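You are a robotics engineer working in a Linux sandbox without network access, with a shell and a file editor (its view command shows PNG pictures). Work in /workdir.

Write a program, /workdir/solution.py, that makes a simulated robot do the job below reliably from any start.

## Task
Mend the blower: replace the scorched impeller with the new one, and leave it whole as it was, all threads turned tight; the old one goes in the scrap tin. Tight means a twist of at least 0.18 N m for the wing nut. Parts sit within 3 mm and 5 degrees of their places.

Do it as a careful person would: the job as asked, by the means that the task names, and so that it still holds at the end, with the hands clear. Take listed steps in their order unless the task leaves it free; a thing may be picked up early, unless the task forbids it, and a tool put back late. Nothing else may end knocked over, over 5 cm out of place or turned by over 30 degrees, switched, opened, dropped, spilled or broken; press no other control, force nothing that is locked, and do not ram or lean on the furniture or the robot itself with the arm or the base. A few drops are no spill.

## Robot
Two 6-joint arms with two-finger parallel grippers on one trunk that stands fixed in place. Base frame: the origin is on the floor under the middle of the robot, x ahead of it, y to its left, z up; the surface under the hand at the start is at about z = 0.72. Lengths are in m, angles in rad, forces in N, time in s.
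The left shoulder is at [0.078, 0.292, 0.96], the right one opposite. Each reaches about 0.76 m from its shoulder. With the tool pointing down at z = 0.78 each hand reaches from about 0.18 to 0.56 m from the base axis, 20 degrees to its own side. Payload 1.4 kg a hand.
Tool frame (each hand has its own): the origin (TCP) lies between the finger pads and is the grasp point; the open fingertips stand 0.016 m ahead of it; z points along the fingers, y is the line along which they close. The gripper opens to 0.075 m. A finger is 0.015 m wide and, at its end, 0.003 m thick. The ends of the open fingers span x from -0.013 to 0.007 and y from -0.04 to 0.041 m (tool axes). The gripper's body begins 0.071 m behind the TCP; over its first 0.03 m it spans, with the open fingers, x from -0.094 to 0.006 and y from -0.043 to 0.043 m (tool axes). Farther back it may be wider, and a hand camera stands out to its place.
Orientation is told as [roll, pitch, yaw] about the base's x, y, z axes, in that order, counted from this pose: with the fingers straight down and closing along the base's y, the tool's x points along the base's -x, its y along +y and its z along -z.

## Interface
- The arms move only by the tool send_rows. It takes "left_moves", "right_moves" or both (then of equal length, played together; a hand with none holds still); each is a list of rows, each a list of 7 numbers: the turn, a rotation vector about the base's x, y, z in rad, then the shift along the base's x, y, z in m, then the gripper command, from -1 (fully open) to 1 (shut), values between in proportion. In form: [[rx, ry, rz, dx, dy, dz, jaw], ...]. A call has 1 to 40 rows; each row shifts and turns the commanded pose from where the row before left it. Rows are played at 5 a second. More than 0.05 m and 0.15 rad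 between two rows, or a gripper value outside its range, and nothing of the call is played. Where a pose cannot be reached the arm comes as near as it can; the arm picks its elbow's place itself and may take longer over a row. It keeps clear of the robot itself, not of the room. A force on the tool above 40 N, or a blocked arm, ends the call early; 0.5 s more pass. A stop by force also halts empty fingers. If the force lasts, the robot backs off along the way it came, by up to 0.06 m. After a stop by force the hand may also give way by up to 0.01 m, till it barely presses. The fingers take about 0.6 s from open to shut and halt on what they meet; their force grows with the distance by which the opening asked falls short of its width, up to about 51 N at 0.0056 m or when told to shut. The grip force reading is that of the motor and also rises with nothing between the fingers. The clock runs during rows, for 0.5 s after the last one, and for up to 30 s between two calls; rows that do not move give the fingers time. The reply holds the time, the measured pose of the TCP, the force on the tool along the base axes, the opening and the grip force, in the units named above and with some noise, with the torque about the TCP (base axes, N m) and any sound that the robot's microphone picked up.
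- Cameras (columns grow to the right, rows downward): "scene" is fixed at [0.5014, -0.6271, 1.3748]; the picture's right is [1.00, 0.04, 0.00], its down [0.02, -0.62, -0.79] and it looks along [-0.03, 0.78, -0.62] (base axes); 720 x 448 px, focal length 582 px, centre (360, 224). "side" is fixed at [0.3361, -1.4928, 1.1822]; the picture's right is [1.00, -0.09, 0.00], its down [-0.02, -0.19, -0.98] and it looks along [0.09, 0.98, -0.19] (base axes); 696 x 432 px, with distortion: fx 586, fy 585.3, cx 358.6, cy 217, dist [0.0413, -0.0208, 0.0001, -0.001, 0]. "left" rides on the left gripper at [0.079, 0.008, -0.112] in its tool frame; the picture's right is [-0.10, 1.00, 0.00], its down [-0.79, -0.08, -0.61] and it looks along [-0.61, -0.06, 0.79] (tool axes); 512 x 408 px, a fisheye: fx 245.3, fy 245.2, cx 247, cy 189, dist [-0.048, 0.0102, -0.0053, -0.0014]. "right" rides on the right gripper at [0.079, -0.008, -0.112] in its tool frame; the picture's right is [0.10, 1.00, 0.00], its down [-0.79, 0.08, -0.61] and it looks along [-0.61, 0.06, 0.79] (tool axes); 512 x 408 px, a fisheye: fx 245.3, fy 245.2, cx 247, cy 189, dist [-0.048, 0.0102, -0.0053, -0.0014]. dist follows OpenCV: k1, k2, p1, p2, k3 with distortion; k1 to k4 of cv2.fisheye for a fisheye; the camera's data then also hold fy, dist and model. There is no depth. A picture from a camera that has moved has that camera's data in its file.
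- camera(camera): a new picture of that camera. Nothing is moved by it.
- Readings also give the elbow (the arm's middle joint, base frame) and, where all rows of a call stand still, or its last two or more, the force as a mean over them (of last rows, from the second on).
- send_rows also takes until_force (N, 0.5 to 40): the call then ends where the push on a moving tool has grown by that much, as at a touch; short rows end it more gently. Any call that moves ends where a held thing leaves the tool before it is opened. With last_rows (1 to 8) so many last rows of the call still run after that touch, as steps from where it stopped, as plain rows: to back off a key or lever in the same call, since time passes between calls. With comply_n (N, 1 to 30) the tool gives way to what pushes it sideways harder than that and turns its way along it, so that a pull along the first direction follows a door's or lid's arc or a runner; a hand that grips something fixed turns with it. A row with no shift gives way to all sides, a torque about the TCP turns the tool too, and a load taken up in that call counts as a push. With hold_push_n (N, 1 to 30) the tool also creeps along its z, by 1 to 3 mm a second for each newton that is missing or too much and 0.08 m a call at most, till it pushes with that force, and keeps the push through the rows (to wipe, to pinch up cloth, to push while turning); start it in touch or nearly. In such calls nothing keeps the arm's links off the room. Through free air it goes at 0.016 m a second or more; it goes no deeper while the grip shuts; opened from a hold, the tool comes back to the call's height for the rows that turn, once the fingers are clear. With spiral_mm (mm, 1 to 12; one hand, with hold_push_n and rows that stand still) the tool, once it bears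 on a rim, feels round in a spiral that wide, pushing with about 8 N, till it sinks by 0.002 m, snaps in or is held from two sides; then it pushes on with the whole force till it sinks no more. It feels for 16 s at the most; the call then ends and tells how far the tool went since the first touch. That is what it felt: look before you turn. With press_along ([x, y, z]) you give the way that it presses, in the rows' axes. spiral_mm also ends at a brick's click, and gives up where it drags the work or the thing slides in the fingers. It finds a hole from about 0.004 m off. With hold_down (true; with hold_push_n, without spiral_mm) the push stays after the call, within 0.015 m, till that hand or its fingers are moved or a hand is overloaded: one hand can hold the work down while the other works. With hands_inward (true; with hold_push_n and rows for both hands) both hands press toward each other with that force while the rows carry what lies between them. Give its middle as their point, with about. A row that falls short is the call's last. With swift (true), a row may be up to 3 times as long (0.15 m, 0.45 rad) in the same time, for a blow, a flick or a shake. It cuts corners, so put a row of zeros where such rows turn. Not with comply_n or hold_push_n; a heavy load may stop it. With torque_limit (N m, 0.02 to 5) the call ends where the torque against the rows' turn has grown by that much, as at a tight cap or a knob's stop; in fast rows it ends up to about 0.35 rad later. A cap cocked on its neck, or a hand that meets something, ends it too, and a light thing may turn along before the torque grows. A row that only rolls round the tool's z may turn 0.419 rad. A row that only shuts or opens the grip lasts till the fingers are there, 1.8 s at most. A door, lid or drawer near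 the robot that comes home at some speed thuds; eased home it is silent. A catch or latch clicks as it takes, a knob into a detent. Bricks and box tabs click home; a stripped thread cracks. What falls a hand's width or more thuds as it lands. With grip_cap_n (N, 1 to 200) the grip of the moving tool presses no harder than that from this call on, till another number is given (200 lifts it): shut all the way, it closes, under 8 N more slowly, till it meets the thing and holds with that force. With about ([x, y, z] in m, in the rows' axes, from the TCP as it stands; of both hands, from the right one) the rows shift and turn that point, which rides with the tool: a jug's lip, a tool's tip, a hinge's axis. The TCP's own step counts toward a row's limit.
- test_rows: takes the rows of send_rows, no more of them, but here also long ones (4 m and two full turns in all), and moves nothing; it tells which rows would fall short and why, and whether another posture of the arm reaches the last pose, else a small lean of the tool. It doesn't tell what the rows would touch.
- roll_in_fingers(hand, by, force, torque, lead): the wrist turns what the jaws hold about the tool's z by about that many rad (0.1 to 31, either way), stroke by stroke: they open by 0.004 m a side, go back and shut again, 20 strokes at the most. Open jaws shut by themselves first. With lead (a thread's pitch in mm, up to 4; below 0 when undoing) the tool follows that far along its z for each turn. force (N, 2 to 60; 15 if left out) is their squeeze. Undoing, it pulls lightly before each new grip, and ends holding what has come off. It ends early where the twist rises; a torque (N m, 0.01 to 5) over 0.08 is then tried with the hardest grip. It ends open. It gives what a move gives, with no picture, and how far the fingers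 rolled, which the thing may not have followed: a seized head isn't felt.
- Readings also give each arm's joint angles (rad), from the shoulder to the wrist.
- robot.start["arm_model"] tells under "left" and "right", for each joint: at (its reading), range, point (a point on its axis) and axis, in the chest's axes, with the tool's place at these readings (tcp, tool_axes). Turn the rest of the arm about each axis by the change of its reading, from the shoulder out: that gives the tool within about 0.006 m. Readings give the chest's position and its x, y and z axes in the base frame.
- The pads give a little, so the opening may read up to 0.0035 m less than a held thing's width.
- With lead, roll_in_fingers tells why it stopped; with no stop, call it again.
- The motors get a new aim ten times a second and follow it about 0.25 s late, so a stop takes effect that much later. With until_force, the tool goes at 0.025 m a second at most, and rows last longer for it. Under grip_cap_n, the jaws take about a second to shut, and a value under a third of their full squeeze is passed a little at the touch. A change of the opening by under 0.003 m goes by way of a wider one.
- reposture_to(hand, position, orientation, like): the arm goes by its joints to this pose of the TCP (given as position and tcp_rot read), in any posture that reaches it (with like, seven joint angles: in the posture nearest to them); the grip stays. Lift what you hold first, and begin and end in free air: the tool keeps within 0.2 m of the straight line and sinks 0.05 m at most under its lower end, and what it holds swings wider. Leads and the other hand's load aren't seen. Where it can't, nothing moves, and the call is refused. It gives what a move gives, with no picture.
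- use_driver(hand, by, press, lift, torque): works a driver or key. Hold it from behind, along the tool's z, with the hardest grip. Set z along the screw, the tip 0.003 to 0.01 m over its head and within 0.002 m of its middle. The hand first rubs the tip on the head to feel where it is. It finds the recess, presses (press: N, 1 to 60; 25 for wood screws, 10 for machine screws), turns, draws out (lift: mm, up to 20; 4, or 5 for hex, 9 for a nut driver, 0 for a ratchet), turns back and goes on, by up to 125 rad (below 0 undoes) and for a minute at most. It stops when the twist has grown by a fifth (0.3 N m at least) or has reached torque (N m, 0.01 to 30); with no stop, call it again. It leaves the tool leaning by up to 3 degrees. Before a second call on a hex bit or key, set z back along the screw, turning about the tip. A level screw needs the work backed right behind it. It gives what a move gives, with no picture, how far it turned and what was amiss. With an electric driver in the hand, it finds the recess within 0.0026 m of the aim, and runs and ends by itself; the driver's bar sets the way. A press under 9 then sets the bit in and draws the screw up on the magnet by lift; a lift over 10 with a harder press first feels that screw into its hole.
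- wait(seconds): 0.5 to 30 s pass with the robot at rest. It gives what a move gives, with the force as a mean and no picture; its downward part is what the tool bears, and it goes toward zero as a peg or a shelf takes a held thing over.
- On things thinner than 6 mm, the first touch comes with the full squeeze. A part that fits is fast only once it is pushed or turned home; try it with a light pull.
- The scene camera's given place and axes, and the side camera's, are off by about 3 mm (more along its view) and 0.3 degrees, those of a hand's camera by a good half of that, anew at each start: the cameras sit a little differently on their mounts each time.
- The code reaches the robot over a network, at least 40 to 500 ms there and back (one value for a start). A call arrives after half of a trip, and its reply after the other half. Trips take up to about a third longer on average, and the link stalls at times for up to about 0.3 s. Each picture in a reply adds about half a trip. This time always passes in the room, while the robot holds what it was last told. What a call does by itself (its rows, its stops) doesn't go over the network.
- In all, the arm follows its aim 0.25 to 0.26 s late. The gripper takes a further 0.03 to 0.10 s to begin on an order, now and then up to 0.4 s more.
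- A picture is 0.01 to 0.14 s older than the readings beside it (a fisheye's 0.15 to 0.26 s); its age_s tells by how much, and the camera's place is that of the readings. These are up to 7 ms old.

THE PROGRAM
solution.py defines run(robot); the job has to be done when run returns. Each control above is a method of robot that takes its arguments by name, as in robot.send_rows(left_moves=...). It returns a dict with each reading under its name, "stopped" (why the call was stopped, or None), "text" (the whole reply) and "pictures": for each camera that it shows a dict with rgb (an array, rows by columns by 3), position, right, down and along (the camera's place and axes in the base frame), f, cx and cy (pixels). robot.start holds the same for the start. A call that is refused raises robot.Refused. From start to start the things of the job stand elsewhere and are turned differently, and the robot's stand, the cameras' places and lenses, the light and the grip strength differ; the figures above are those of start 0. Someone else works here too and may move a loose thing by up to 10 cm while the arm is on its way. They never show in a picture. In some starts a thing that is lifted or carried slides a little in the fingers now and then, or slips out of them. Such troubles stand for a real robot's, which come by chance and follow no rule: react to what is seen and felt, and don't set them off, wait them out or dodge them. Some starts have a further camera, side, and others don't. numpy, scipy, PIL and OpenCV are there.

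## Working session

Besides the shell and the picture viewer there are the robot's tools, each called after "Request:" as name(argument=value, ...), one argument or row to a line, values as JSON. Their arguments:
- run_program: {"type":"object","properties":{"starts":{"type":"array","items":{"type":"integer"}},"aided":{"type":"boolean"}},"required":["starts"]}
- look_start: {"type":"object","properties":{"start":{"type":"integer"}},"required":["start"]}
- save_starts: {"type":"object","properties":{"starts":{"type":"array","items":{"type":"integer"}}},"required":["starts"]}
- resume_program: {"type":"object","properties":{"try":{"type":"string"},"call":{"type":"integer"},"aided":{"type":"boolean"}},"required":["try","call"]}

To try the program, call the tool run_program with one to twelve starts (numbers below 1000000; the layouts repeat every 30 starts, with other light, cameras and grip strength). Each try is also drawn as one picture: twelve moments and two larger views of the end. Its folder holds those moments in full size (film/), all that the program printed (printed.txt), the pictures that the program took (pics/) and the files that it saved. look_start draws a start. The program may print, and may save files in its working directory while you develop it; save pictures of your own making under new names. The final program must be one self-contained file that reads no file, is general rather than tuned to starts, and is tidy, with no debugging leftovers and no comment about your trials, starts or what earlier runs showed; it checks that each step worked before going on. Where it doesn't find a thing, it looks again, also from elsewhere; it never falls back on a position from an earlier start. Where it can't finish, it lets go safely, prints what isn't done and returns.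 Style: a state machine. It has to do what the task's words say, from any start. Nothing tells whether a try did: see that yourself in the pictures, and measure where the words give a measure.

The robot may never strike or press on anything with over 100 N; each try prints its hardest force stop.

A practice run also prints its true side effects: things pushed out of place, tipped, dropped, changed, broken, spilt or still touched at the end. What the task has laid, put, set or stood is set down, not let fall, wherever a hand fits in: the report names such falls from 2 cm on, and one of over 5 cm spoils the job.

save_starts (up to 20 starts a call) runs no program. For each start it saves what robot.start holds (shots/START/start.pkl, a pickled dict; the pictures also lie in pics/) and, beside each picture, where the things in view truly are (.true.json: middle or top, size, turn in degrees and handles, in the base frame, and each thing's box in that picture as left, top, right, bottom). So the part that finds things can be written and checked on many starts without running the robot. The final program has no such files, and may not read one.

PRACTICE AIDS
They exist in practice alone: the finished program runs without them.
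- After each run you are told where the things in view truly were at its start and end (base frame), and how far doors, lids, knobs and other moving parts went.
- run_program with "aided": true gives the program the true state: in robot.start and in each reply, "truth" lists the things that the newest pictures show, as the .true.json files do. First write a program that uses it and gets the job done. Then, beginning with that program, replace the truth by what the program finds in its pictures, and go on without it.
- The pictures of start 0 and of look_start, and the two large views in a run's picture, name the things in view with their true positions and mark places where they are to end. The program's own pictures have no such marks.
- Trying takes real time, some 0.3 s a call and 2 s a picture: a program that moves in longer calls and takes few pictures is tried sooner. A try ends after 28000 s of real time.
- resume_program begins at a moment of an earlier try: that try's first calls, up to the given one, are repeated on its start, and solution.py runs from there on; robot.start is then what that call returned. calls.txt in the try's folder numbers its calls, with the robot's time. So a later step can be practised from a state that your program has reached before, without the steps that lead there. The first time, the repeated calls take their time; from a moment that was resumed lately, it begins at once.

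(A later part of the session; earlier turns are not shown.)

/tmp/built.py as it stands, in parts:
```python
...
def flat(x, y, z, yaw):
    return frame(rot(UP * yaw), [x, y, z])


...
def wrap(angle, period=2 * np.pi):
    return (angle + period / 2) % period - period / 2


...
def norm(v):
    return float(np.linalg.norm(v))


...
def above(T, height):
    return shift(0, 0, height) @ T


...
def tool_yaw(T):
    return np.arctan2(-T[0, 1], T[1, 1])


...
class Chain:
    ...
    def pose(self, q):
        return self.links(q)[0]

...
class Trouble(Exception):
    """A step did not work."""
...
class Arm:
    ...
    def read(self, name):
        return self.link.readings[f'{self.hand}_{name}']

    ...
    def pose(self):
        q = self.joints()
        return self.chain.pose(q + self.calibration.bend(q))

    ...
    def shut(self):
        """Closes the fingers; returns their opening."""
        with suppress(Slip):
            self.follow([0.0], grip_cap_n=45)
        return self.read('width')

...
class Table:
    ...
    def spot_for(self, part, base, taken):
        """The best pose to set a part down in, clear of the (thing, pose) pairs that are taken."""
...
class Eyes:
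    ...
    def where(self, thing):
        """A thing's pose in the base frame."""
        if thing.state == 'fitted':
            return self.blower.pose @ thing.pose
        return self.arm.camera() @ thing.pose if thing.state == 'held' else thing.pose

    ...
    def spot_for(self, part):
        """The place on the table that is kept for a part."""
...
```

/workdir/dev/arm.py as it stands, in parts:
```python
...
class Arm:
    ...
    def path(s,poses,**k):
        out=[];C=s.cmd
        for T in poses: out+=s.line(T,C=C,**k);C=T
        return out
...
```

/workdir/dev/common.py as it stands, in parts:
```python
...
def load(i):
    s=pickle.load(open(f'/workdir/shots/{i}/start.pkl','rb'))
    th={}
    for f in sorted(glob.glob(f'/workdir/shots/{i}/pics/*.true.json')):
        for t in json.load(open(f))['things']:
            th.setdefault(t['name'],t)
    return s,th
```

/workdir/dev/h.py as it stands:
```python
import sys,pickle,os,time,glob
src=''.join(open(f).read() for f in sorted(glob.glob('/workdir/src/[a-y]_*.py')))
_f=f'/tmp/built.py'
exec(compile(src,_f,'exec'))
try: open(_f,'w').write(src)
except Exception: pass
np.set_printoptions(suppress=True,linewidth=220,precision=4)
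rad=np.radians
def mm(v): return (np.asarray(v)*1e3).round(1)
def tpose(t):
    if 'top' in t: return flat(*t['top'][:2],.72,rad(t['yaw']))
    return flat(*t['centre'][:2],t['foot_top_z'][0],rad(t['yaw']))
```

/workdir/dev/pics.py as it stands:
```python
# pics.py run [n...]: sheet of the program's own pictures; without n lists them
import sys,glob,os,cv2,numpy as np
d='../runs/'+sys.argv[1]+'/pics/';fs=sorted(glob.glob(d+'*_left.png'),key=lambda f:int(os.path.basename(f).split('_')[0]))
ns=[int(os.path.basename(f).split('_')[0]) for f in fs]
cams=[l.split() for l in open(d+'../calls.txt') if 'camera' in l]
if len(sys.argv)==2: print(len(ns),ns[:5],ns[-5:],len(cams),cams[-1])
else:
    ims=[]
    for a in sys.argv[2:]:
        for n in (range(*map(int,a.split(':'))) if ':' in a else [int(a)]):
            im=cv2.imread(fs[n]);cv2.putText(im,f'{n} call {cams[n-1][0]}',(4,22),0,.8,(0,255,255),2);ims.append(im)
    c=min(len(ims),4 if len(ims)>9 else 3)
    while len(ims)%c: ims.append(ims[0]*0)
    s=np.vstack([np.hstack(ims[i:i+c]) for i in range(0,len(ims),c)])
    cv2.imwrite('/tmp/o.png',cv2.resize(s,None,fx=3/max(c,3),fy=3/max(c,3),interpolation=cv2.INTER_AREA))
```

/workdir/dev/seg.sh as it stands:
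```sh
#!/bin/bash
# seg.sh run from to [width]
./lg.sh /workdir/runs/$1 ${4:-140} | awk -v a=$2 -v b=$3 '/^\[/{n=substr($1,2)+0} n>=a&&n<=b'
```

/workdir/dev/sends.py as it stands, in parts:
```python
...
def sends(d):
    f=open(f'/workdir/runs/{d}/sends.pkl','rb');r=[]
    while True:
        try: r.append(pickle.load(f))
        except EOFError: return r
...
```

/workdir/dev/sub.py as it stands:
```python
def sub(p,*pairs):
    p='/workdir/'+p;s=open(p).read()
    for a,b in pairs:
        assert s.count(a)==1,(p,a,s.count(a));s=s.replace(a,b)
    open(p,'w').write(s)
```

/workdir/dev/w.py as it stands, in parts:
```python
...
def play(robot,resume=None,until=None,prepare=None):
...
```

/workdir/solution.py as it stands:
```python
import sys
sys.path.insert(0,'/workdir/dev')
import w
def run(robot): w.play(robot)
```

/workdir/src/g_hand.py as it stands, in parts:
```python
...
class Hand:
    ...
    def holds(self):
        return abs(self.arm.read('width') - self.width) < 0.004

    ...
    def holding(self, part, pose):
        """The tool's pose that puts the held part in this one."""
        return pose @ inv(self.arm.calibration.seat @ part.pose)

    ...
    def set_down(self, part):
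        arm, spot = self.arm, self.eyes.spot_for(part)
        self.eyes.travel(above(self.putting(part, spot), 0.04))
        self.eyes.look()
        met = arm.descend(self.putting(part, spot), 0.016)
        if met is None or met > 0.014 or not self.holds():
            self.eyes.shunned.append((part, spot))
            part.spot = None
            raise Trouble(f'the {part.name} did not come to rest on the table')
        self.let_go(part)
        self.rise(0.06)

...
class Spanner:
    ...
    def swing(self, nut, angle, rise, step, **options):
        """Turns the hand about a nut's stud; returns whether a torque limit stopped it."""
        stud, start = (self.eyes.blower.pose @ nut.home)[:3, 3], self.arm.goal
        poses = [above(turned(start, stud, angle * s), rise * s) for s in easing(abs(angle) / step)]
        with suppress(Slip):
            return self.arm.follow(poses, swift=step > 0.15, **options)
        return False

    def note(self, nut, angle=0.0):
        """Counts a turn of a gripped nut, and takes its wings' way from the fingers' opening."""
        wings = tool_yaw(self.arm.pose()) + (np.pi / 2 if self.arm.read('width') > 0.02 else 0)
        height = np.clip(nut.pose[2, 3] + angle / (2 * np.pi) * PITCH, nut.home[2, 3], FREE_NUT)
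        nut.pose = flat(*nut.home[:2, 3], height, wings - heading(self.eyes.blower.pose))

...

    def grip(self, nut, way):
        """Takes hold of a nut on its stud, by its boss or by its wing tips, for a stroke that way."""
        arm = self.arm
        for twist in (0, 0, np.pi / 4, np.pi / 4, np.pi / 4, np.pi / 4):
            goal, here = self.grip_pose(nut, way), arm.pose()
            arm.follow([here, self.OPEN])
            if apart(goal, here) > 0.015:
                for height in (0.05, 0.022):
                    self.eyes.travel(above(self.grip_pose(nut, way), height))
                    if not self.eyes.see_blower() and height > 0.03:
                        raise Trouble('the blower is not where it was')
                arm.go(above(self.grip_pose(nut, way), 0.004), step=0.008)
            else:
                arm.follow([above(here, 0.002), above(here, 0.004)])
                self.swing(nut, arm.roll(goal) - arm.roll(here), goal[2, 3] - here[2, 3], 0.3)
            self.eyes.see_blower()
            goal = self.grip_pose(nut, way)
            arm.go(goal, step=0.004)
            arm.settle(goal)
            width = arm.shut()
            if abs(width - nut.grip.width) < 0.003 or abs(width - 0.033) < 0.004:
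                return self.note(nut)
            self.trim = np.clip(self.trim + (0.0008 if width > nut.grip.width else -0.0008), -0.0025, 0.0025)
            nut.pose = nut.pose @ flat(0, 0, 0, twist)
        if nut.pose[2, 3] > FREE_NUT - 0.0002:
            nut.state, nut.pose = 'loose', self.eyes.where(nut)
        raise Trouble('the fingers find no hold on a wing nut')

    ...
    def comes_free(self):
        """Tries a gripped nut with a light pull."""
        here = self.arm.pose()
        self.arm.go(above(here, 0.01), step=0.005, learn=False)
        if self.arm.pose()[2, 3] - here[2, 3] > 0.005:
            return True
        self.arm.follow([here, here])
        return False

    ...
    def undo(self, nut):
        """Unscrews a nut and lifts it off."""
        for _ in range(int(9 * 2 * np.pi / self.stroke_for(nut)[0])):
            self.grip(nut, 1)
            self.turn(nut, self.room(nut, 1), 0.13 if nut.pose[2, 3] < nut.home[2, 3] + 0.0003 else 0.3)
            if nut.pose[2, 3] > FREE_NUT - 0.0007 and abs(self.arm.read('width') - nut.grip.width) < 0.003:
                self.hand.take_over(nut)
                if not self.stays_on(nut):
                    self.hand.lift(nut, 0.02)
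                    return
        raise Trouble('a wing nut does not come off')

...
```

```bash
cd /workdir/dev; cat >> pics.py <<'E'
E
python - <<'E'
import re
s=open('/workdir/dev/pics.py').read()
s=s.replace("im=cv2.imread(fs[n]);","im=cv2.imread(fs[n]);im=cv2.resize(im[95:255,150:350],(512,408),interpolation=cv2.INTER_CUBIC) if os.environ.get('Z') else im;")
open('/workdir/dev/pics.py','w').write(s)
E
Z=1 python pics.py 024_start57 62:78
```

```text
(no output)
```

View /tmp/o.png

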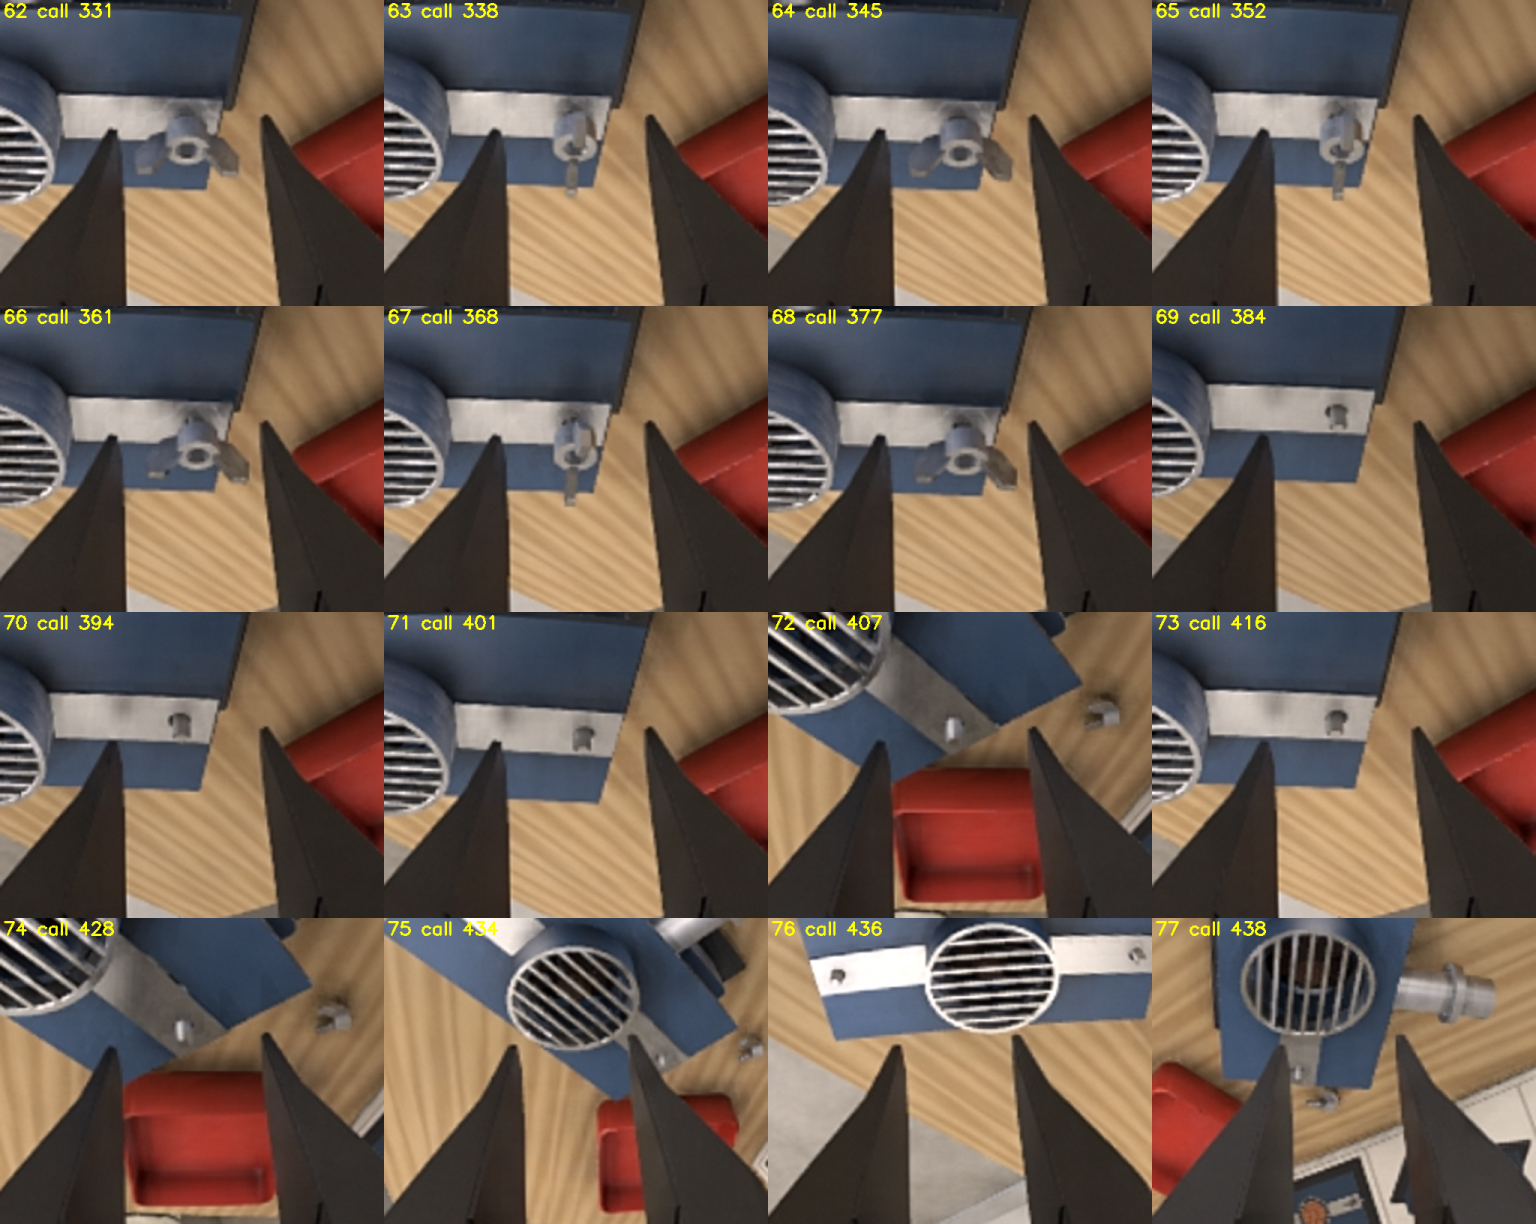

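```bash
cd /workdir/dev; cat lg.sh; grep -n -B14 -A12 -m1 "Trouble" ../runs/022_start41/out.txt | cut -c1-170; echo; grep -h -B1 "free True" ../runs/02[0-5]*/out.txt | grep turn | awk '{for(i=1;i<=NF;i++) if($i=="w") printf "%s ", $(i+1)}' | tr ' ' '\n' | awk '{if($1>0.02)a++;else b++}END{print "wing",a,"boss",b}';  grep -h -B1 "free False" ../runs/02[0-5]*/out.txt | grep turn | awk '{for(i=1;i<=NF;i++) if($i=="w") printf "%s ", $(i+1)}' | tr ' ' '\n' | awk '{if($1>0.02)a++;else b++}END{print "wing",a,"boss",b}'
```

```text
#!/bin/bash
# brief log of a run folder
grep -v -E 'turn -?(1[78].|9.|8.) False|grip 0\.0(1[23]|3[123])|find .* fitted| CHECK | spot ' $1/out.txt | sed -e 's/ tilt / t/; s/   */ /g; s/ on the / /; s/\[ /[/g; s/ \]/]/g' | cut -c1-${2:-140}
55-[285 448]    grip 0.0322 43.3 miss [-2.1 -0.2 -0.6] tipB [-73.1   2.   81.7]
56-[286 450]    turn 91 False z 81.2 Mz -0.05 miss [-3.5 -2.5 -0.8] w 0.0322 trim 0.0
57-[297 465]    grip 0.0127 38.4 miss [-0.6  0.   1.2] tipB [-72.3   0.5  83.8]
58-[298 467]    turn 90 False z 81.4 Mz -0.06 miss [-2.4 -1.8 -0.2] w 0.0127 trim 0.0
59-[300 470]    free False
60-[311 485]    grip 0.0317 42.9 miss [-2.2 -0.9 -3.3] tipB [-73.6   1.8  79.4]
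61-[312 487]    turn 90 False z 81.7 Mz -0.13 miss [-3.9 -2.7 -3.6] w 0.0317 trim 0.0
62-[314 490]    free False
63-[324 504]    grip 0.0125 38.8 miss [-1.1 -1.  -5.9] tipB [-73.5   0.7  77.2]
64-[325 506]    turn 90 False z 81.9 Mz -0.1 miss [-1.9 -1.7 -5.4] w 0.0125 trim 0.0
65-[327 509]    free False
66-[337 523]    grip 0.0311 42.3 miss [-0.1 -3.6  3.7] tipB [-75.5  -1.4  87.1]
67-[338 525]    turn 91 False z 82.0 Mz -0.04 miss [ 1.5 -1.3  2.4] w 0.031 trim 0.0
68-[339 526]    > ['stopped in row 2 (left hand): the held thing left the tool; the commanded pose is now the measured one'] M [0.1, 0.06, -0.03] w 0.0024
69:Trouble: the left arm was stopped: stopped in row 2 (left hand): the held thing left the tool; the commanded pose is now the measured one.
70-[339 526] RECOVER wing nut on the table 10
71-[341 529] LOOK_AGAIN wing nut on the table 10
72-[353 551] TAKE wing nut on the table 10
73-[356 556]    find wing nut loose 110.7 true [71.3  0.9 76. ] yaw -180 tilt 0 err [-58.5  63.8   3. ] -36deg slant 0.0
74-[358 559]    find wing nut loose 28.1 true [-72.6  -0.4  82. ] yaw -51 tilt 0 err [57.7 60.7 -3. ] 51deg slant 0.0
75-[360 565]    find wing nut loose 14.9 true [-72.6  -0.4  82. ] yaw -51 tilt 0 err [44.2 54.3 -3. ] -87deg slant 0.0
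76-[362 569]    find wing nut loose 74.7 true [-72.6  -0.4  82. ] yaw -51 tilt 0 err [-5.4 -1.6 -3. ] 15deg slant 0.0
77-[364 574]    find wing nut loose 100.0 true [71.3  0.9 76. ] yaw -180 tilt 0 err [-68.2  55.5   3. ] -36deg slant 0.0
78-[366 577]    find wing nut loose 19.6 true [-72.6  -0.4  82. ] yaw -51 tilt 0 err [56.1 56.2 -3. ] 51deg slant 0.0
79-Trouble: the wing nut could not be followed.
80-[366 577] RECOVER wing nut on the table 10
81-[368 581] LOOK_AGAIN wing nut on the table 10

wing 1 boss 89
wing 13 boss 181
```

```bash
cd /workdir/dev; grep camera ../runs/024_start54/calls.txt | awk 'NR>140{printf "%d:%s ",NR,$1}' | cut -c1-900
```

```text
141:780 142:794 143:796 144:806 145:810 146:812 147:814 148:816 149:818 150:820 151:823 152:825 153:827 154:833 155:836 156:838 157:840 158:846 159:853 160:861 161:869 162:878 163:886 164:893 165:898 166:904 167:913 168:920 169:927 170:935 171:943 172:954 173:956 174:958 175:960 176:962 177:964 178:967 179:969 180:971 181:973 182:975 183:977 184:981 185:983 186:985 187:987 188:989 189:991 190:993 191:995 192:997 193:999 194:1001 195:1004 196:1006 197:1011 198:1014 199:1016 200:1018 201:1020 202:1022 203:1024 204:1026 205:1028 206:1031 207:1033 208:1037 209:1039 210:1041 211:1043 212:1045 213:1047 214:1050 215:1052 216:1054 217:1056 218:1058 219:1060 220:1064 221:1066 222:1068 223:1070 224:1072 225:1074 226:1077 227:1079 228:1083 229:1085 230:1087 231:1089 232:1091 233:1093 234:1096 235:1098 236:1100 237:1102 238:1104 239:1106 
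```

```bash
cd /workdir/dev; Z=1 python pics.py 024_start54 142:158
```

```text
(no output)
```

View /tmp/o.png

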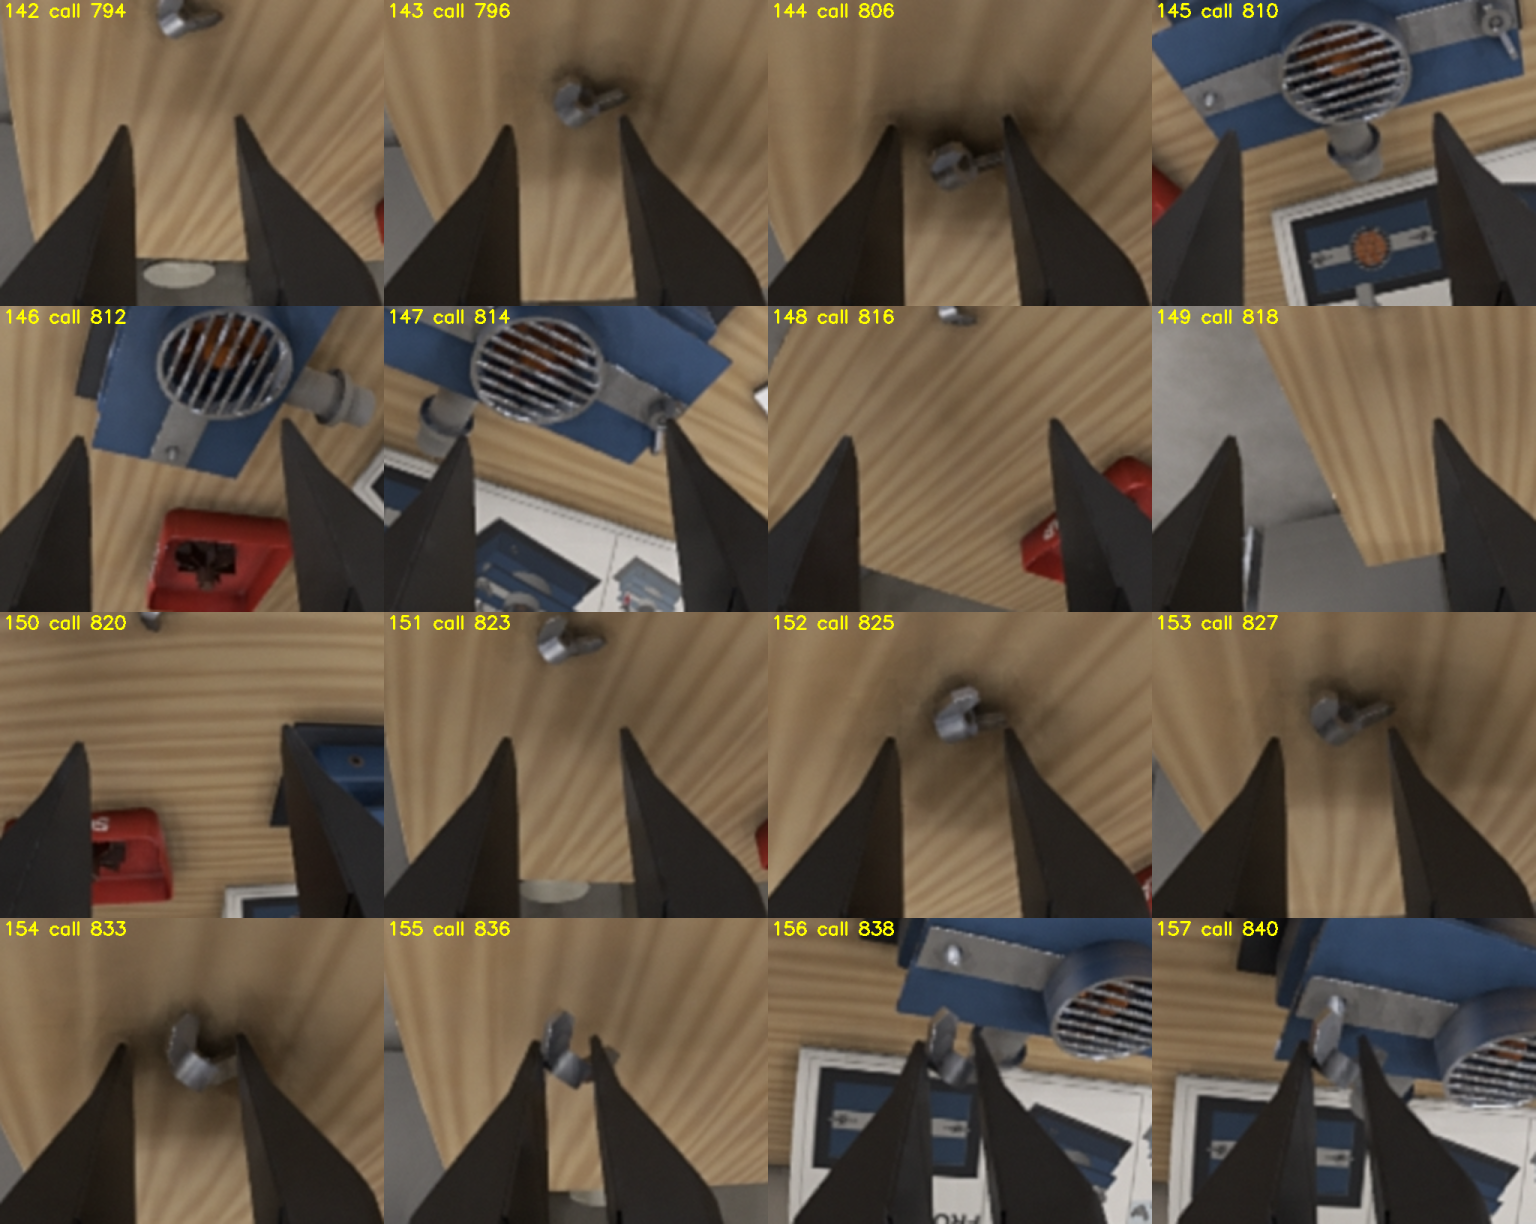

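```bash
cd /workdir/dev; grep camera ../runs/024_start54/calls.txt | awk 'NR>22&&NR<90{printf "%d:%s ",NR,$1}' | cut -c1-900
```

```text
23:53 24:55 25:57 26:64 27:71 28:78 29:85 30:92 31:99 32:107 33:114 34:122 35:130 36:138 37:146 38:156 39:166 40:174 41:181 42:189 43:196 44:204 45:212 46:219 47:226 48:234 49:244 50:253 51:261 52:268 53:274 54:280 55:282 56:292 57:295 58:297 59:299 60:305 61:312 62:318 63:325 64:333 65:343 66:350 67:358 68:365 69:374 70:385 71:392 72:400 73:412 74:421 75:427 76:429 77:440 78:443 79:445 80:453 81:456 82:458 83:466 84:469 85:471 86:479 87:482 88:484 89:492 
```

```bash
cd /workdir/dev; Z=1 python pics.py 024_start54 52:58 73:79
```

```text
(no output)
```

View /tmp/o.png

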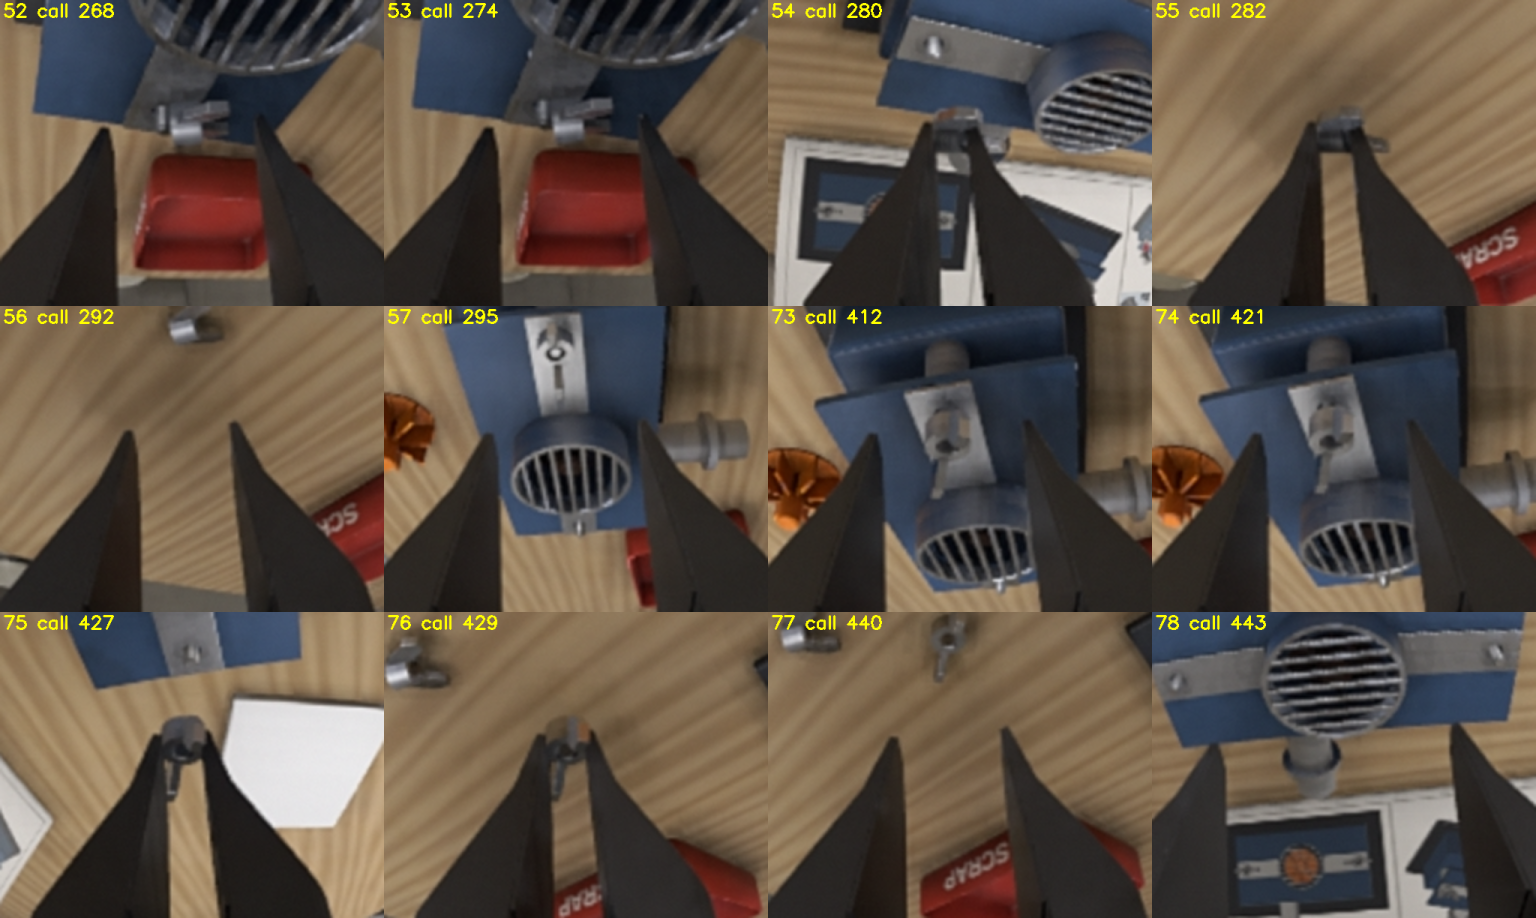

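```bash
cd /workdir/dev; grep camera ../runs/024_start55/calls.txt | awk 'NR>22&&NR<70{printf "%d:%s ",NR,$1}' | cut -c1-900; echo; cat > forces.py <<'E'
# largest force readings per run: forces.py runno
import sys,glob,pickle,numpy as np
for d in sorted(glob.glob(f'../runs/{sys.argv[1]}*')):
    S=[];f=open(d+'/sends.pkl','rb')
    try:
        while 1: S.append(pickle.load(f))
    except EOFError: pass
    S.sort(key=lambda s:-np.linalg.norm(s['F']))
    print(d[8:],*[f"{s['n']}:{s['who'][-3][:6]}/{s['who'][-2][:6]}:{np.linalg.norm(s['F']):.0f}({s['F'][2]:.0f})" for s in S[:4]])
E
python forces.py 025; python forces.py 023
```

```text
23:52 24:54 25:56 26:63 27:70 28:77 29:85 30:94 31:103 32:111 33:118 34:127 35:134 36:141 37:150 38:156 39:159 40:167 41:171 42:173 43:175 44:181 45:183 46:185 47:188 48:190 49:192 50:198 51:205 52:213 53:220 54:227 55:234 56:241 57:250 58:263 59:270 60:277 61:284 62:296 63:302 64:304 65:315 66:318 67:320 68:327 69:330 

025_start54 199:turn/swing:13(-1) 788:turn/swing:12(-2) 115:turn/swing:12(0) 98:grip/shut:12(0)
025_start55 429:descen/go:14(14) 795:grip/swing:13(-0) 102:turn/swing:12(-1) 149:comes_/go:12(-8)
025_start57 505:descen/go:14(13) 608:descen/go:13(12) 216:turn/swing:12(0) 352:grip/swing:12(-0)
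025_start59 616:descen/go:16(16) 31:descen/go:13(13) 615:descen/go:12(12) 386:descen/go:11(11)
023_start42 615:descen/go:14(14) 393:descen/go:13(12) 504:comes_/go:12(-11) 428:descen/go:11(9)
023_start43 735:descen/go:11(11) 270:descen/go:11(10) 875:turn/swing:11(0) 139:turn/swing:10(-0)
023_start44 396:descen/go:21(21) 395:descen/go:14(14) 297:descen/go:12(11) 719:grip/shut:11(0)
023_start45 166:descen/go:12(11) 167:descen/go:12(12) 676:descen/go:12(11) 472:descen/go:11(5)
023_start46 264:descen/go:18(17) 191:turn/swing:13(-0) 263:descen/go:13(12) 204:grip/shut:11(-0)
023_start47 498:scrap/go:12(1) 762:comes_/go:12(-8) 239:comes_/go:12(-8) 268:descen/go:12(12)
023_start48 181:descen/go:12(12) 776:turn/swing:12(0) 158:g/comes_:11(2) 131:grip/shut:11(0)
023_start49 400:descen/go:16(16) 93:turn/swing:12(0) 135:turn/swing:12(-0) 399:descen/go:12(11)
023_start50 512:descen/go:11(11) 313:descen/go:11(10) 408:descen/go:11(10) 686:grip/shut:10(-0)
023_start51 182:descen/go:15(14) 729:descen/go:11(10) 800:grip/swing:11(-0) 765:g/comes_:11(1)
023_start52 310:undo/grip:17(17) 453:grip/shut:17(17) 452:undo/grip:17(17) 381:undo/grip:17(16)
023_start53 385:descen/go:14(13) 480:descen/go:13(13) 284:descen/go:12(11) 403:fit/go:11(11)
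```

```bash
cd /workdir/dev; sed -n 171,184p ../runs/024_start55/calls.txt | tr '\n' ';'; Z=1 python pics.py 024_start55 41:50; ./seg.sh 025_start55 1 1000 | grep -E "see True" | cut -c1-100 | tail -n +9 | head -20
```

```text
171 279.9 s camera;172 281.4 s send_rows;173 281.4 s camera;174 283.1 s send_rows;175 283.1 s camera;176 284.6 s send_rows;177 286.2 s send_rows;178 287.4 s send_rows;179 288.9 s send_rows;180 290.7 s send_rows;181 290.7 s camera;182 293.6 s send_rows;183 293.6 s camera;184 297.9 s send_rows;
```

View /tmp/o.png

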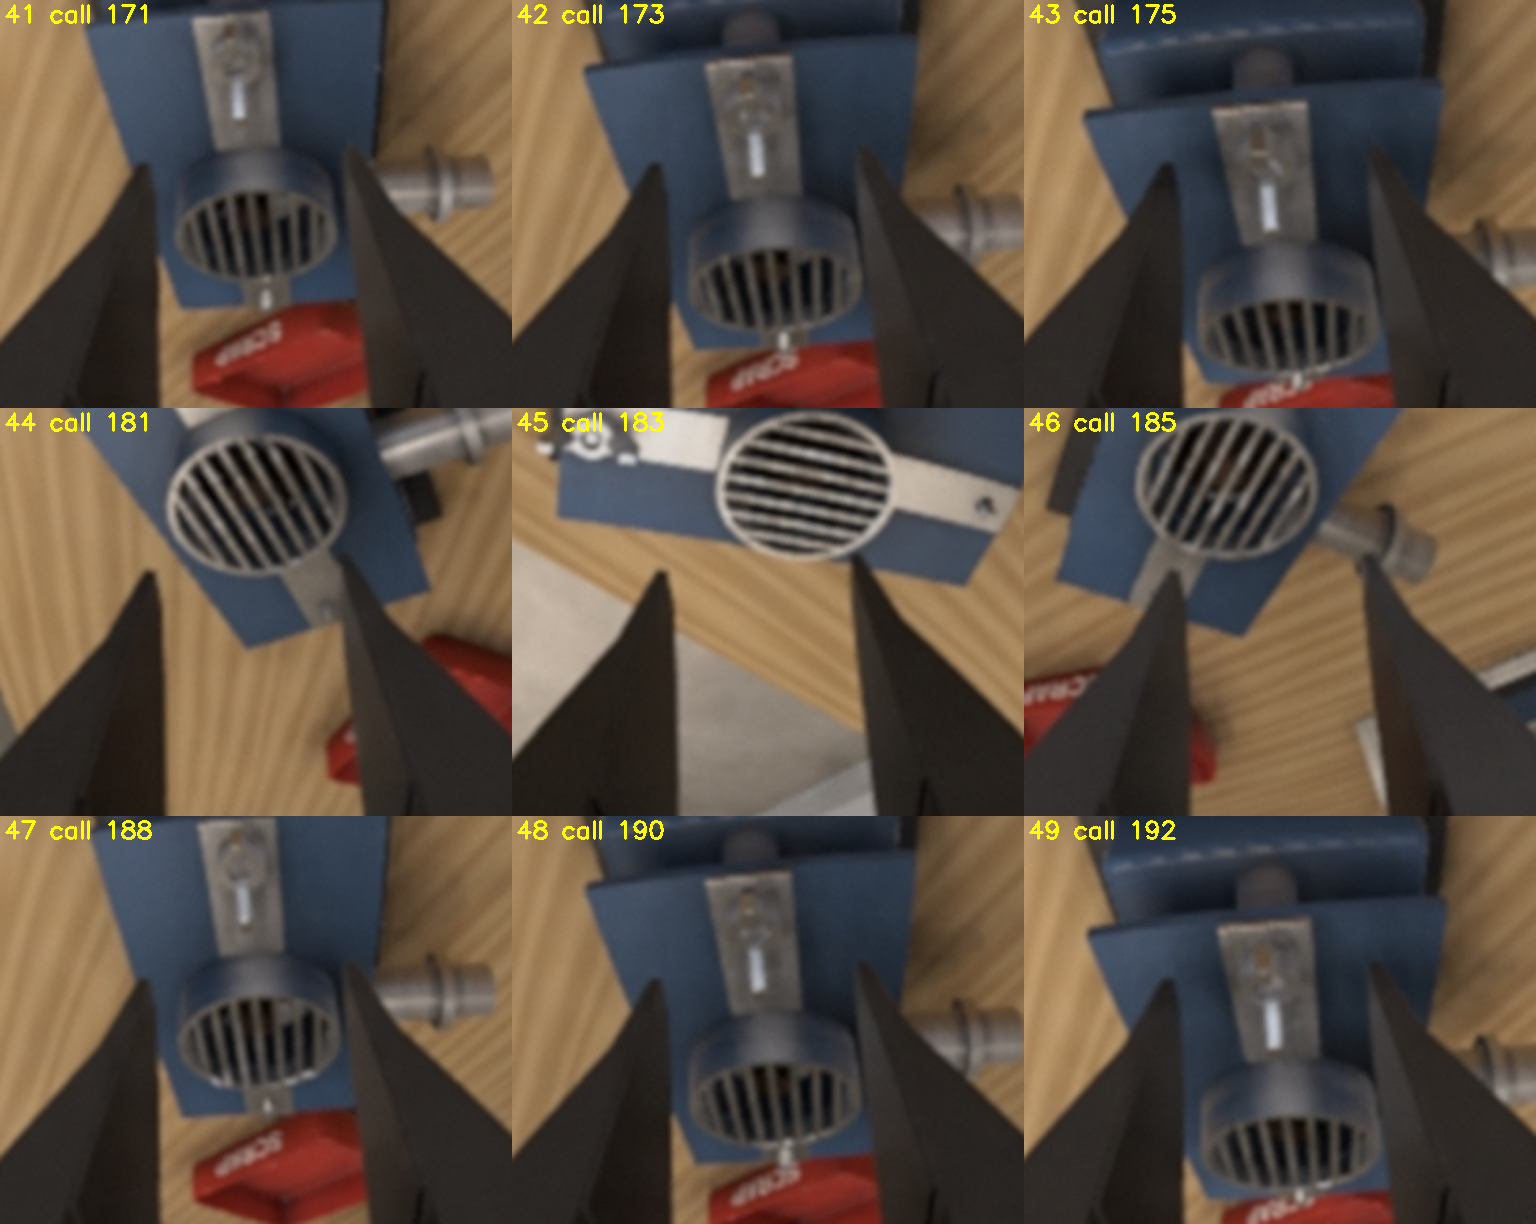

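```bash
cd /workdir/dev; python - <<'E'
from sub import sub
sub('src/g_hand.py',
("""        arm, spot = self.arm, self.eyes.spot_for(part)
""","""        arm, spot = self.arm, self.eyes.spot_for(part)
        if part in self.eyes.nuts:
            spot = spot @ flat(0, 0, 0, -wrap(tool_yaw(self.holding(part, np.eye(4))), np.pi) / 2)
"""),
("""    def grip(self, nut, way):
        \"\"\"Takes hold of a nut on its stud, by its boss or by its wing tips, for a stroke that way.\"\"\"
        arm = self.arm
""","""    def has_hold(self, nut):
        \"\"\"Whether the fingers are on a nut's boss or on its wing tips.\"\"\"
        width = self.arm.read('width')
        return abs(width - nut.grip.width) < 0.003 or abs(width - 0.033) < 0.004

    def grip(self, nut, way):
        \"\"\"Takes hold of a nut on its stud, for a stroke that way.\"\"\"
        arm, widths = self.arm, []
"""),
("""            width = arm.shut()
            if abs(width - nut.grip.width) < 0.003 or abs(width - 0.033) < 0.004:
                return self.note(nut)
            self.trim = np.clip(self.trim + (0.0008 if width > nut.grip.width else -0.0008), -0.0025, 0.0025)
            nut.pose = nut.pose @ flat(0, 0, 0, twist)
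        if nut.pose[2, 3] > FREE_NUT - 0.0002:
            nut.state, nut.pose = 'loose', self.eyes.where(nut)
""","""            widths.append(arm.shut())
            if self.has_hold(nut):
                return self.note(nut)
            self.trim = np.clip(self.trim + 0.0008 * np.sign(widths[-1] - nut.grip.width), -0.0025, 0.0025)
            nut.pose = nut.pose @ flat(0, 0, 0, twist)
        if max(widths) < 0.008:
            nut.state, nut.pose, self.trim = 'loose', self.eyes.where(nut), 0.0
            raise Trouble('a wing nut is gone from its stud')
"""),
("""        self.arm.go(above(here, 0.01), step=0.005, learn=False)
        if self.arm.pose()[2, 3] - here[2, 3] > 0.005:
""","""        with suppress(Slip):
            self.arm.go(above(here, 0.01), step=0.005, learn=False)
        if self.hand.holds() and self.arm.pose()[2, 3] - here[2, 3] > 0.005:
"""),
("""FREE_NUT - 0.0007 and abs(self.arm.read('width') - nut.grip.width) < 0.003:""","""FREE_NUT - 0.0007 and self.has_hold(nut):"""))
E
cat > res.py <<'E'
# res.py run ck 'until expr' ['prepare code']: writes a dev stub that resumes from a checkpoint
import sys
run,ck,until=sys.argv[1:4];prep=sys.argv[4] if len(sys.argv)>4 else 'pass'
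open('/workdir/solution.py','w').write(f"""import sys
sys.path.insert(0,'/workdir/dev')
import w
from w import *
def prepare(job):
    {prep}
def run(robot): w.play(robot,'/workdir/runs/{run}/ck/{ck}.pkl',lambda job:{until},prepare)
""")
E
for s in 54 57; do grep -E "TAKE|DELIVER" ../runs/025_start$s/out.txt | head -5 | tr '\n' ';'; echo; grep -B8 -m2 "free True" ../runs/025_start$s/out.txt | grep -E "turn|free" | cut -c1-90; done
```

```text
[51 91] TAKE wing nut on the table 10;[260 389] DELIVER wing nut on the table 10;[273 410] TAKE wing nut on the table 9;[386 600] DELIVER wing nut on the table 9;[396 616] TAKE finger guard on the table 8;
[233 352]    turn 90 False z 81.8 Mz -0.12 miss [-2.  -1.3 -1.2] w 0.0323 trim 0.0
[240 362]    turn 90 False z 82.0 Mz -0.05 miss [-2.9 -0.8 -1.1] w 0.0126 trim 0.0
[242 365]    free False
[250 376]    turn 90 False z 81.8 Mz -0.06 miss [-2.  -0.1  1.9] w 0.0323 trim 0.0
[257 386]    turn 90 False z 82.0 Mz -0.05 miss [0.8 1.2 1.2] w 0.0127 trim 0.0
[258 388]    free True
[365 567]    turn 180 False z 81.5 Mz -0.04 miss [-1.3 -0.4 -5.6] w 0.0134 trim 0.8
[367 570]    free False
[374 582]    turn 180 False z 82.0 Mz -0.01 miss [-0.8  0.2 -0.5] w 0.0132 trim 0.8
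[376 585]    free False
[383 597]    turn 180 False z 82.0 Mz -0.01 miss [-0.4 -0.6  0.3] w 0.0133 trim 0.8
[384 599]    free True
[49 81] TAKE wing nut on the table 10;[165 271] DELIVER wing nut on the table 10;[177 290] TAKE wing nut on the table 9;[402 592] DELIVER wing nut on the table 9;[414 610] TAKE finger guard on the table 8;
[137 228]    turn 180 False z 80.7 Mz -0.04 miss [-1.7 -2.2  0.6] w 0.0133 trim 0.0
[145 240]    turn 180 False z 81.2 Mz -0.07 miss [-1.7 -1.6 -1.3] w 0.0131 trim 0.0
[153 254]    turn 180 False z 81.7 Mz -0.08 miss [-2.3 -2.2 -0.9] w 0.0131 trim 0.0
[155 256]    free False
[162 268]    turn 180 False z 82.0 Mz -0.01 miss [-2.2 -2.3  0.7] w 0.0131 trim 0.0
[163 270]    free True
[374 556]    turn 90 False z 81.8 Mz -0.02 miss [-1.4 -1.5 -0.4] w 0.032 trim 0.8
[382 567]    turn 91 False z 82.0 Mz -0.09 miss [-1.9 -1.4  0.1] w 0.0124 trim 0.8
[384 569]    free False
[392 579]    turn 90 False z 81.8 Mz -0.04 miss [-0.8 -1.7 -0.2] w 0.0318 trim 0.8
[399 589]    turn 90 False z 82.0 Mz -0.07 miss [ 1.9 -1.4  0.7] w 0.0123 trim 0.8
[400 591]    free True
```

```bash
cd /workdir/dev; python res.py 025_start54 51 "len(job.steps)<10" "job.arm.start_over(3);job.arm.jaw=1;nut=job.steps[0][0];nut.pose=above(nut.home,.0055);job.spanner.note(nut);G['n']=233"
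```

```text
(no output)
```

Request:
resume_program(
  try="025_start54",
  call=233,
  aided=true,
)

```text
start 54: the program ran to its end; ended at 397 s after 31 calls; force stops 0; side effects: none; picture: runs/026_start54/film.png
truly, at the start (base frame, m): blower body middle [0.57, 0.123, 0.762], turned -95.0 degrees; blue fan cover middle [0.551, 0.125, 0.799], turned -95.0 degrees; finger guard middle [0.551, 0.125, 0.804], turned -95.0 degrees; impeller middle [0.416, 0.096, 0.739], turned -60.0 degrees; wing nut middle [0.558, 0.196, 0.805], turned -95.0 degrees; wing nut middle [0.544, 0.053, 0.805], turned -95.0 degrees; scorched impeller middle [0.551, 0.125, 0.787], turned -95.0 degrees; scrap tin top [0.628, -0.155, 0.724], turned -88.0 degrees; take-away box right side middle [0.392, 0.202, 0.611], turned to 0.0 degrees (shut 90.0, open 0.0); spares board middle [0.527, 0.389, 0.724], turned -110.0 degrees; take-away box right front ear middle [0.392, 0.317, 0.611], turned to -0.0 degrees (shut 90.0, open 0.0); scrap tin middle [0.628, -0.155, 0.737], turned -88.0 degrees
truly, at the end (base frame, m): blower body middle [0.571, 0.123, 0.762], turned -95.0 degrees; blue fan cover middle [0.552, 0.124, 0.799], turned -95.0 degrees; finger guard middle [0.551, 0.124, 0.804], turned -96.0 degrees; impeller middle [0.416, 0.096, 0.739], turned -60.0 degrees; wing nut middle [0.558, 0.196, 0.805], turned -95.0 degrees; wing nut middle [0.456, 0.517, 0.729], turned -90.0 degrees; scorched impeller middle [0.552, 0.124, 0.787], turned -95.0 degrees; scrap tin top [0.628, -0.155, 0.724], turned -88.0 degrees; spares board middle [0.527, 0.389, 0.724], turned -110.0 degrees; take-away box right front ear middle [0.392, 0.317, 0.611],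 turned to -0.0 degrees (shut 90.0, open 0.0); take-away box right side middle [0.392, 0.202, 0.611], turned to 0.0 degrees (shut 90.0, open 0.0)
truly, parts that move: take-away box right side turns from 90 (shut) to 0 (open) degrees: 0 at the start, 0 to 0 on the way, 0 at the end; take-away box right front ear turns from 90 (shut) to 0 (open) degrees: -0 at the start, -0 to -0 on the way, -0 at the end; smoker lid turns from 0 (shut) to 102 (open) degrees: -0 at the start, -0 to -0 on the way, -0 at the end
```

```bash
cd /workdir/runs; cut -c1-150 $(ls -d 0* | tail -1)/out.txt
```

```text
[233 352] TAKE wing nut on the table 10
[241 362]    grip 0.0129 40.5 miss [-0.9  0.2 -1.8] tipB [-71.8   1.   81. ]
[242 364]    turn 90 False z 81.8 Mz -0.05 miss [-2.9 -0.4 -1.9] w 0.0128 trim 0.0
[244 367]    free False
[250 375]    grip 0.0321 40.9 miss [ 0.2 -0.9 -0.3] tipB [-72.9  -0.5  82.7]
[251 377]    turn 90 False z 81.8 Mz -0.02 miss [-0.4 -0.  -0.1] w 0.0321 trim 0.0
[252 379]    free True
[254 380]    held wing nut grip pt [ 0.7  0.  15.4] ytilt 0.3 true [-73.8  -5.5 119. ] yaw -141 tilt 1 err [ 0.7 -0.9 -0.7] -15deg slant 0.6
[254 380] DELIVER wing nut on the table 10
[256 386]    held wing nut grip pt [ 0.7  0.  15.4] ytilt 0.3 true [388.4 127.3  39. ] yaw -175 tilt 0 err [1.  7.6 0.9] -15deg slant 0.3
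[260 392]    met 1.8 miss [0.4 1.4 4.8] F [-2.1, -2.5, 5.2]
[263 397] CHECK wing nut on the table 10
[264 397]    find wing nut loose 0.6 true [383.1 129.9   0. ] yaw -175 tilt 0 err [1.4 7.5 2. ] -3deg slant 0.0
[264 397] STEP_DONE wing nut on the table 10
Done: the wing nut is on the table.
[264 397] TAKE wing nut on the table 9
[264 397] END cpu 1
```

```bash
cd /workdir/dev; awk '$1>=455&&$1<=505{printf "%s:%s:%s ",$1,$2,substr($4,1,1)}' ../runs/024_start59/calls.txt; echo; grep -E "TAKE|DELIVER| spot" ../runs/025_start59/out.txt | tr '\n' ';'
```

```text
455:705.6:c 456:707.1:s 457:708.1:s 458:709.7:s 459:711.1:s 460:712.5:s 461:713.9:s 462:715.3:s 463:716.3:s 464:716.4:c 465:717.9:s 466:720.3:s 467:720.4:c 468:724.7:s 469:726.4:s 470:727.8:s 471:731.4:s 472:731.5:c 473:734.4:s 474:734.5:c 475:738.8:s 476:738.9:c 477:741.6:s 478:741.7:c 479:744.3:s 480:744.4:c 481:748.5:s 482:748.5:c 483:751.4:s 484:754.2:s 485:754.3:c 486:756.0:s 487:757.8:s 488:761.4:s 489:761.5:c 490:764.4:s 491:764.5:c 492:768.8:s 493:768.9:c 494:771.6:s 495:771.7:c 496:774.4:s 497:774.4:c 498:778.5:s 499:778.6:c 500:781.3:s 501:782.9:s 502:783.0:c 503:784.8:s 504:784.9:c 505:786.4:s 
[49 84]    spot fan cover [360. 560.] -49;[49 84]    spot finger guard [440. 290.] -69;[49 84]    spot wing nut [530. 180.] -37;[49 84]    spot wing nut [350. 270.] 40;[49 84] TAKE wing nut on the table 10;[163 274] DELIVER wing nut on the table 10;[173 288] TAKE wing nut on the table 9;[280 464] DELIVER wing nut on the table 9;[293 484] TAKE finger guard on the table 8;[308 504] DELIVER finger guard on the table 8;[318 519] TAKE fan cover on the table 7;[338 543] DELIVER fan cover on the table 7;[348 559] TAKE scorched impeller in the tin 6;[362 578] DELIVER scorched impeller in the tin 6;[374 597] TAKE new impeller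 on the blower 5;[391 622] DELIVER new impeller on the blower 5;[408 645] TAKE fan cover on the blower 4;[425 668] DELIVER fan cover on the blower 4;[442 690] TAKE finger guard on the blower 3;[457 709] DELIVER finger guard on the blower 3;[473 729] TAKE wing nut on the blower 2;[489 752] DELIVER wing nut on the blower 2;[604 987] TAKE wing nut on the blower 1;[622 1008] DELIVER wing nut on the blower 1;
```

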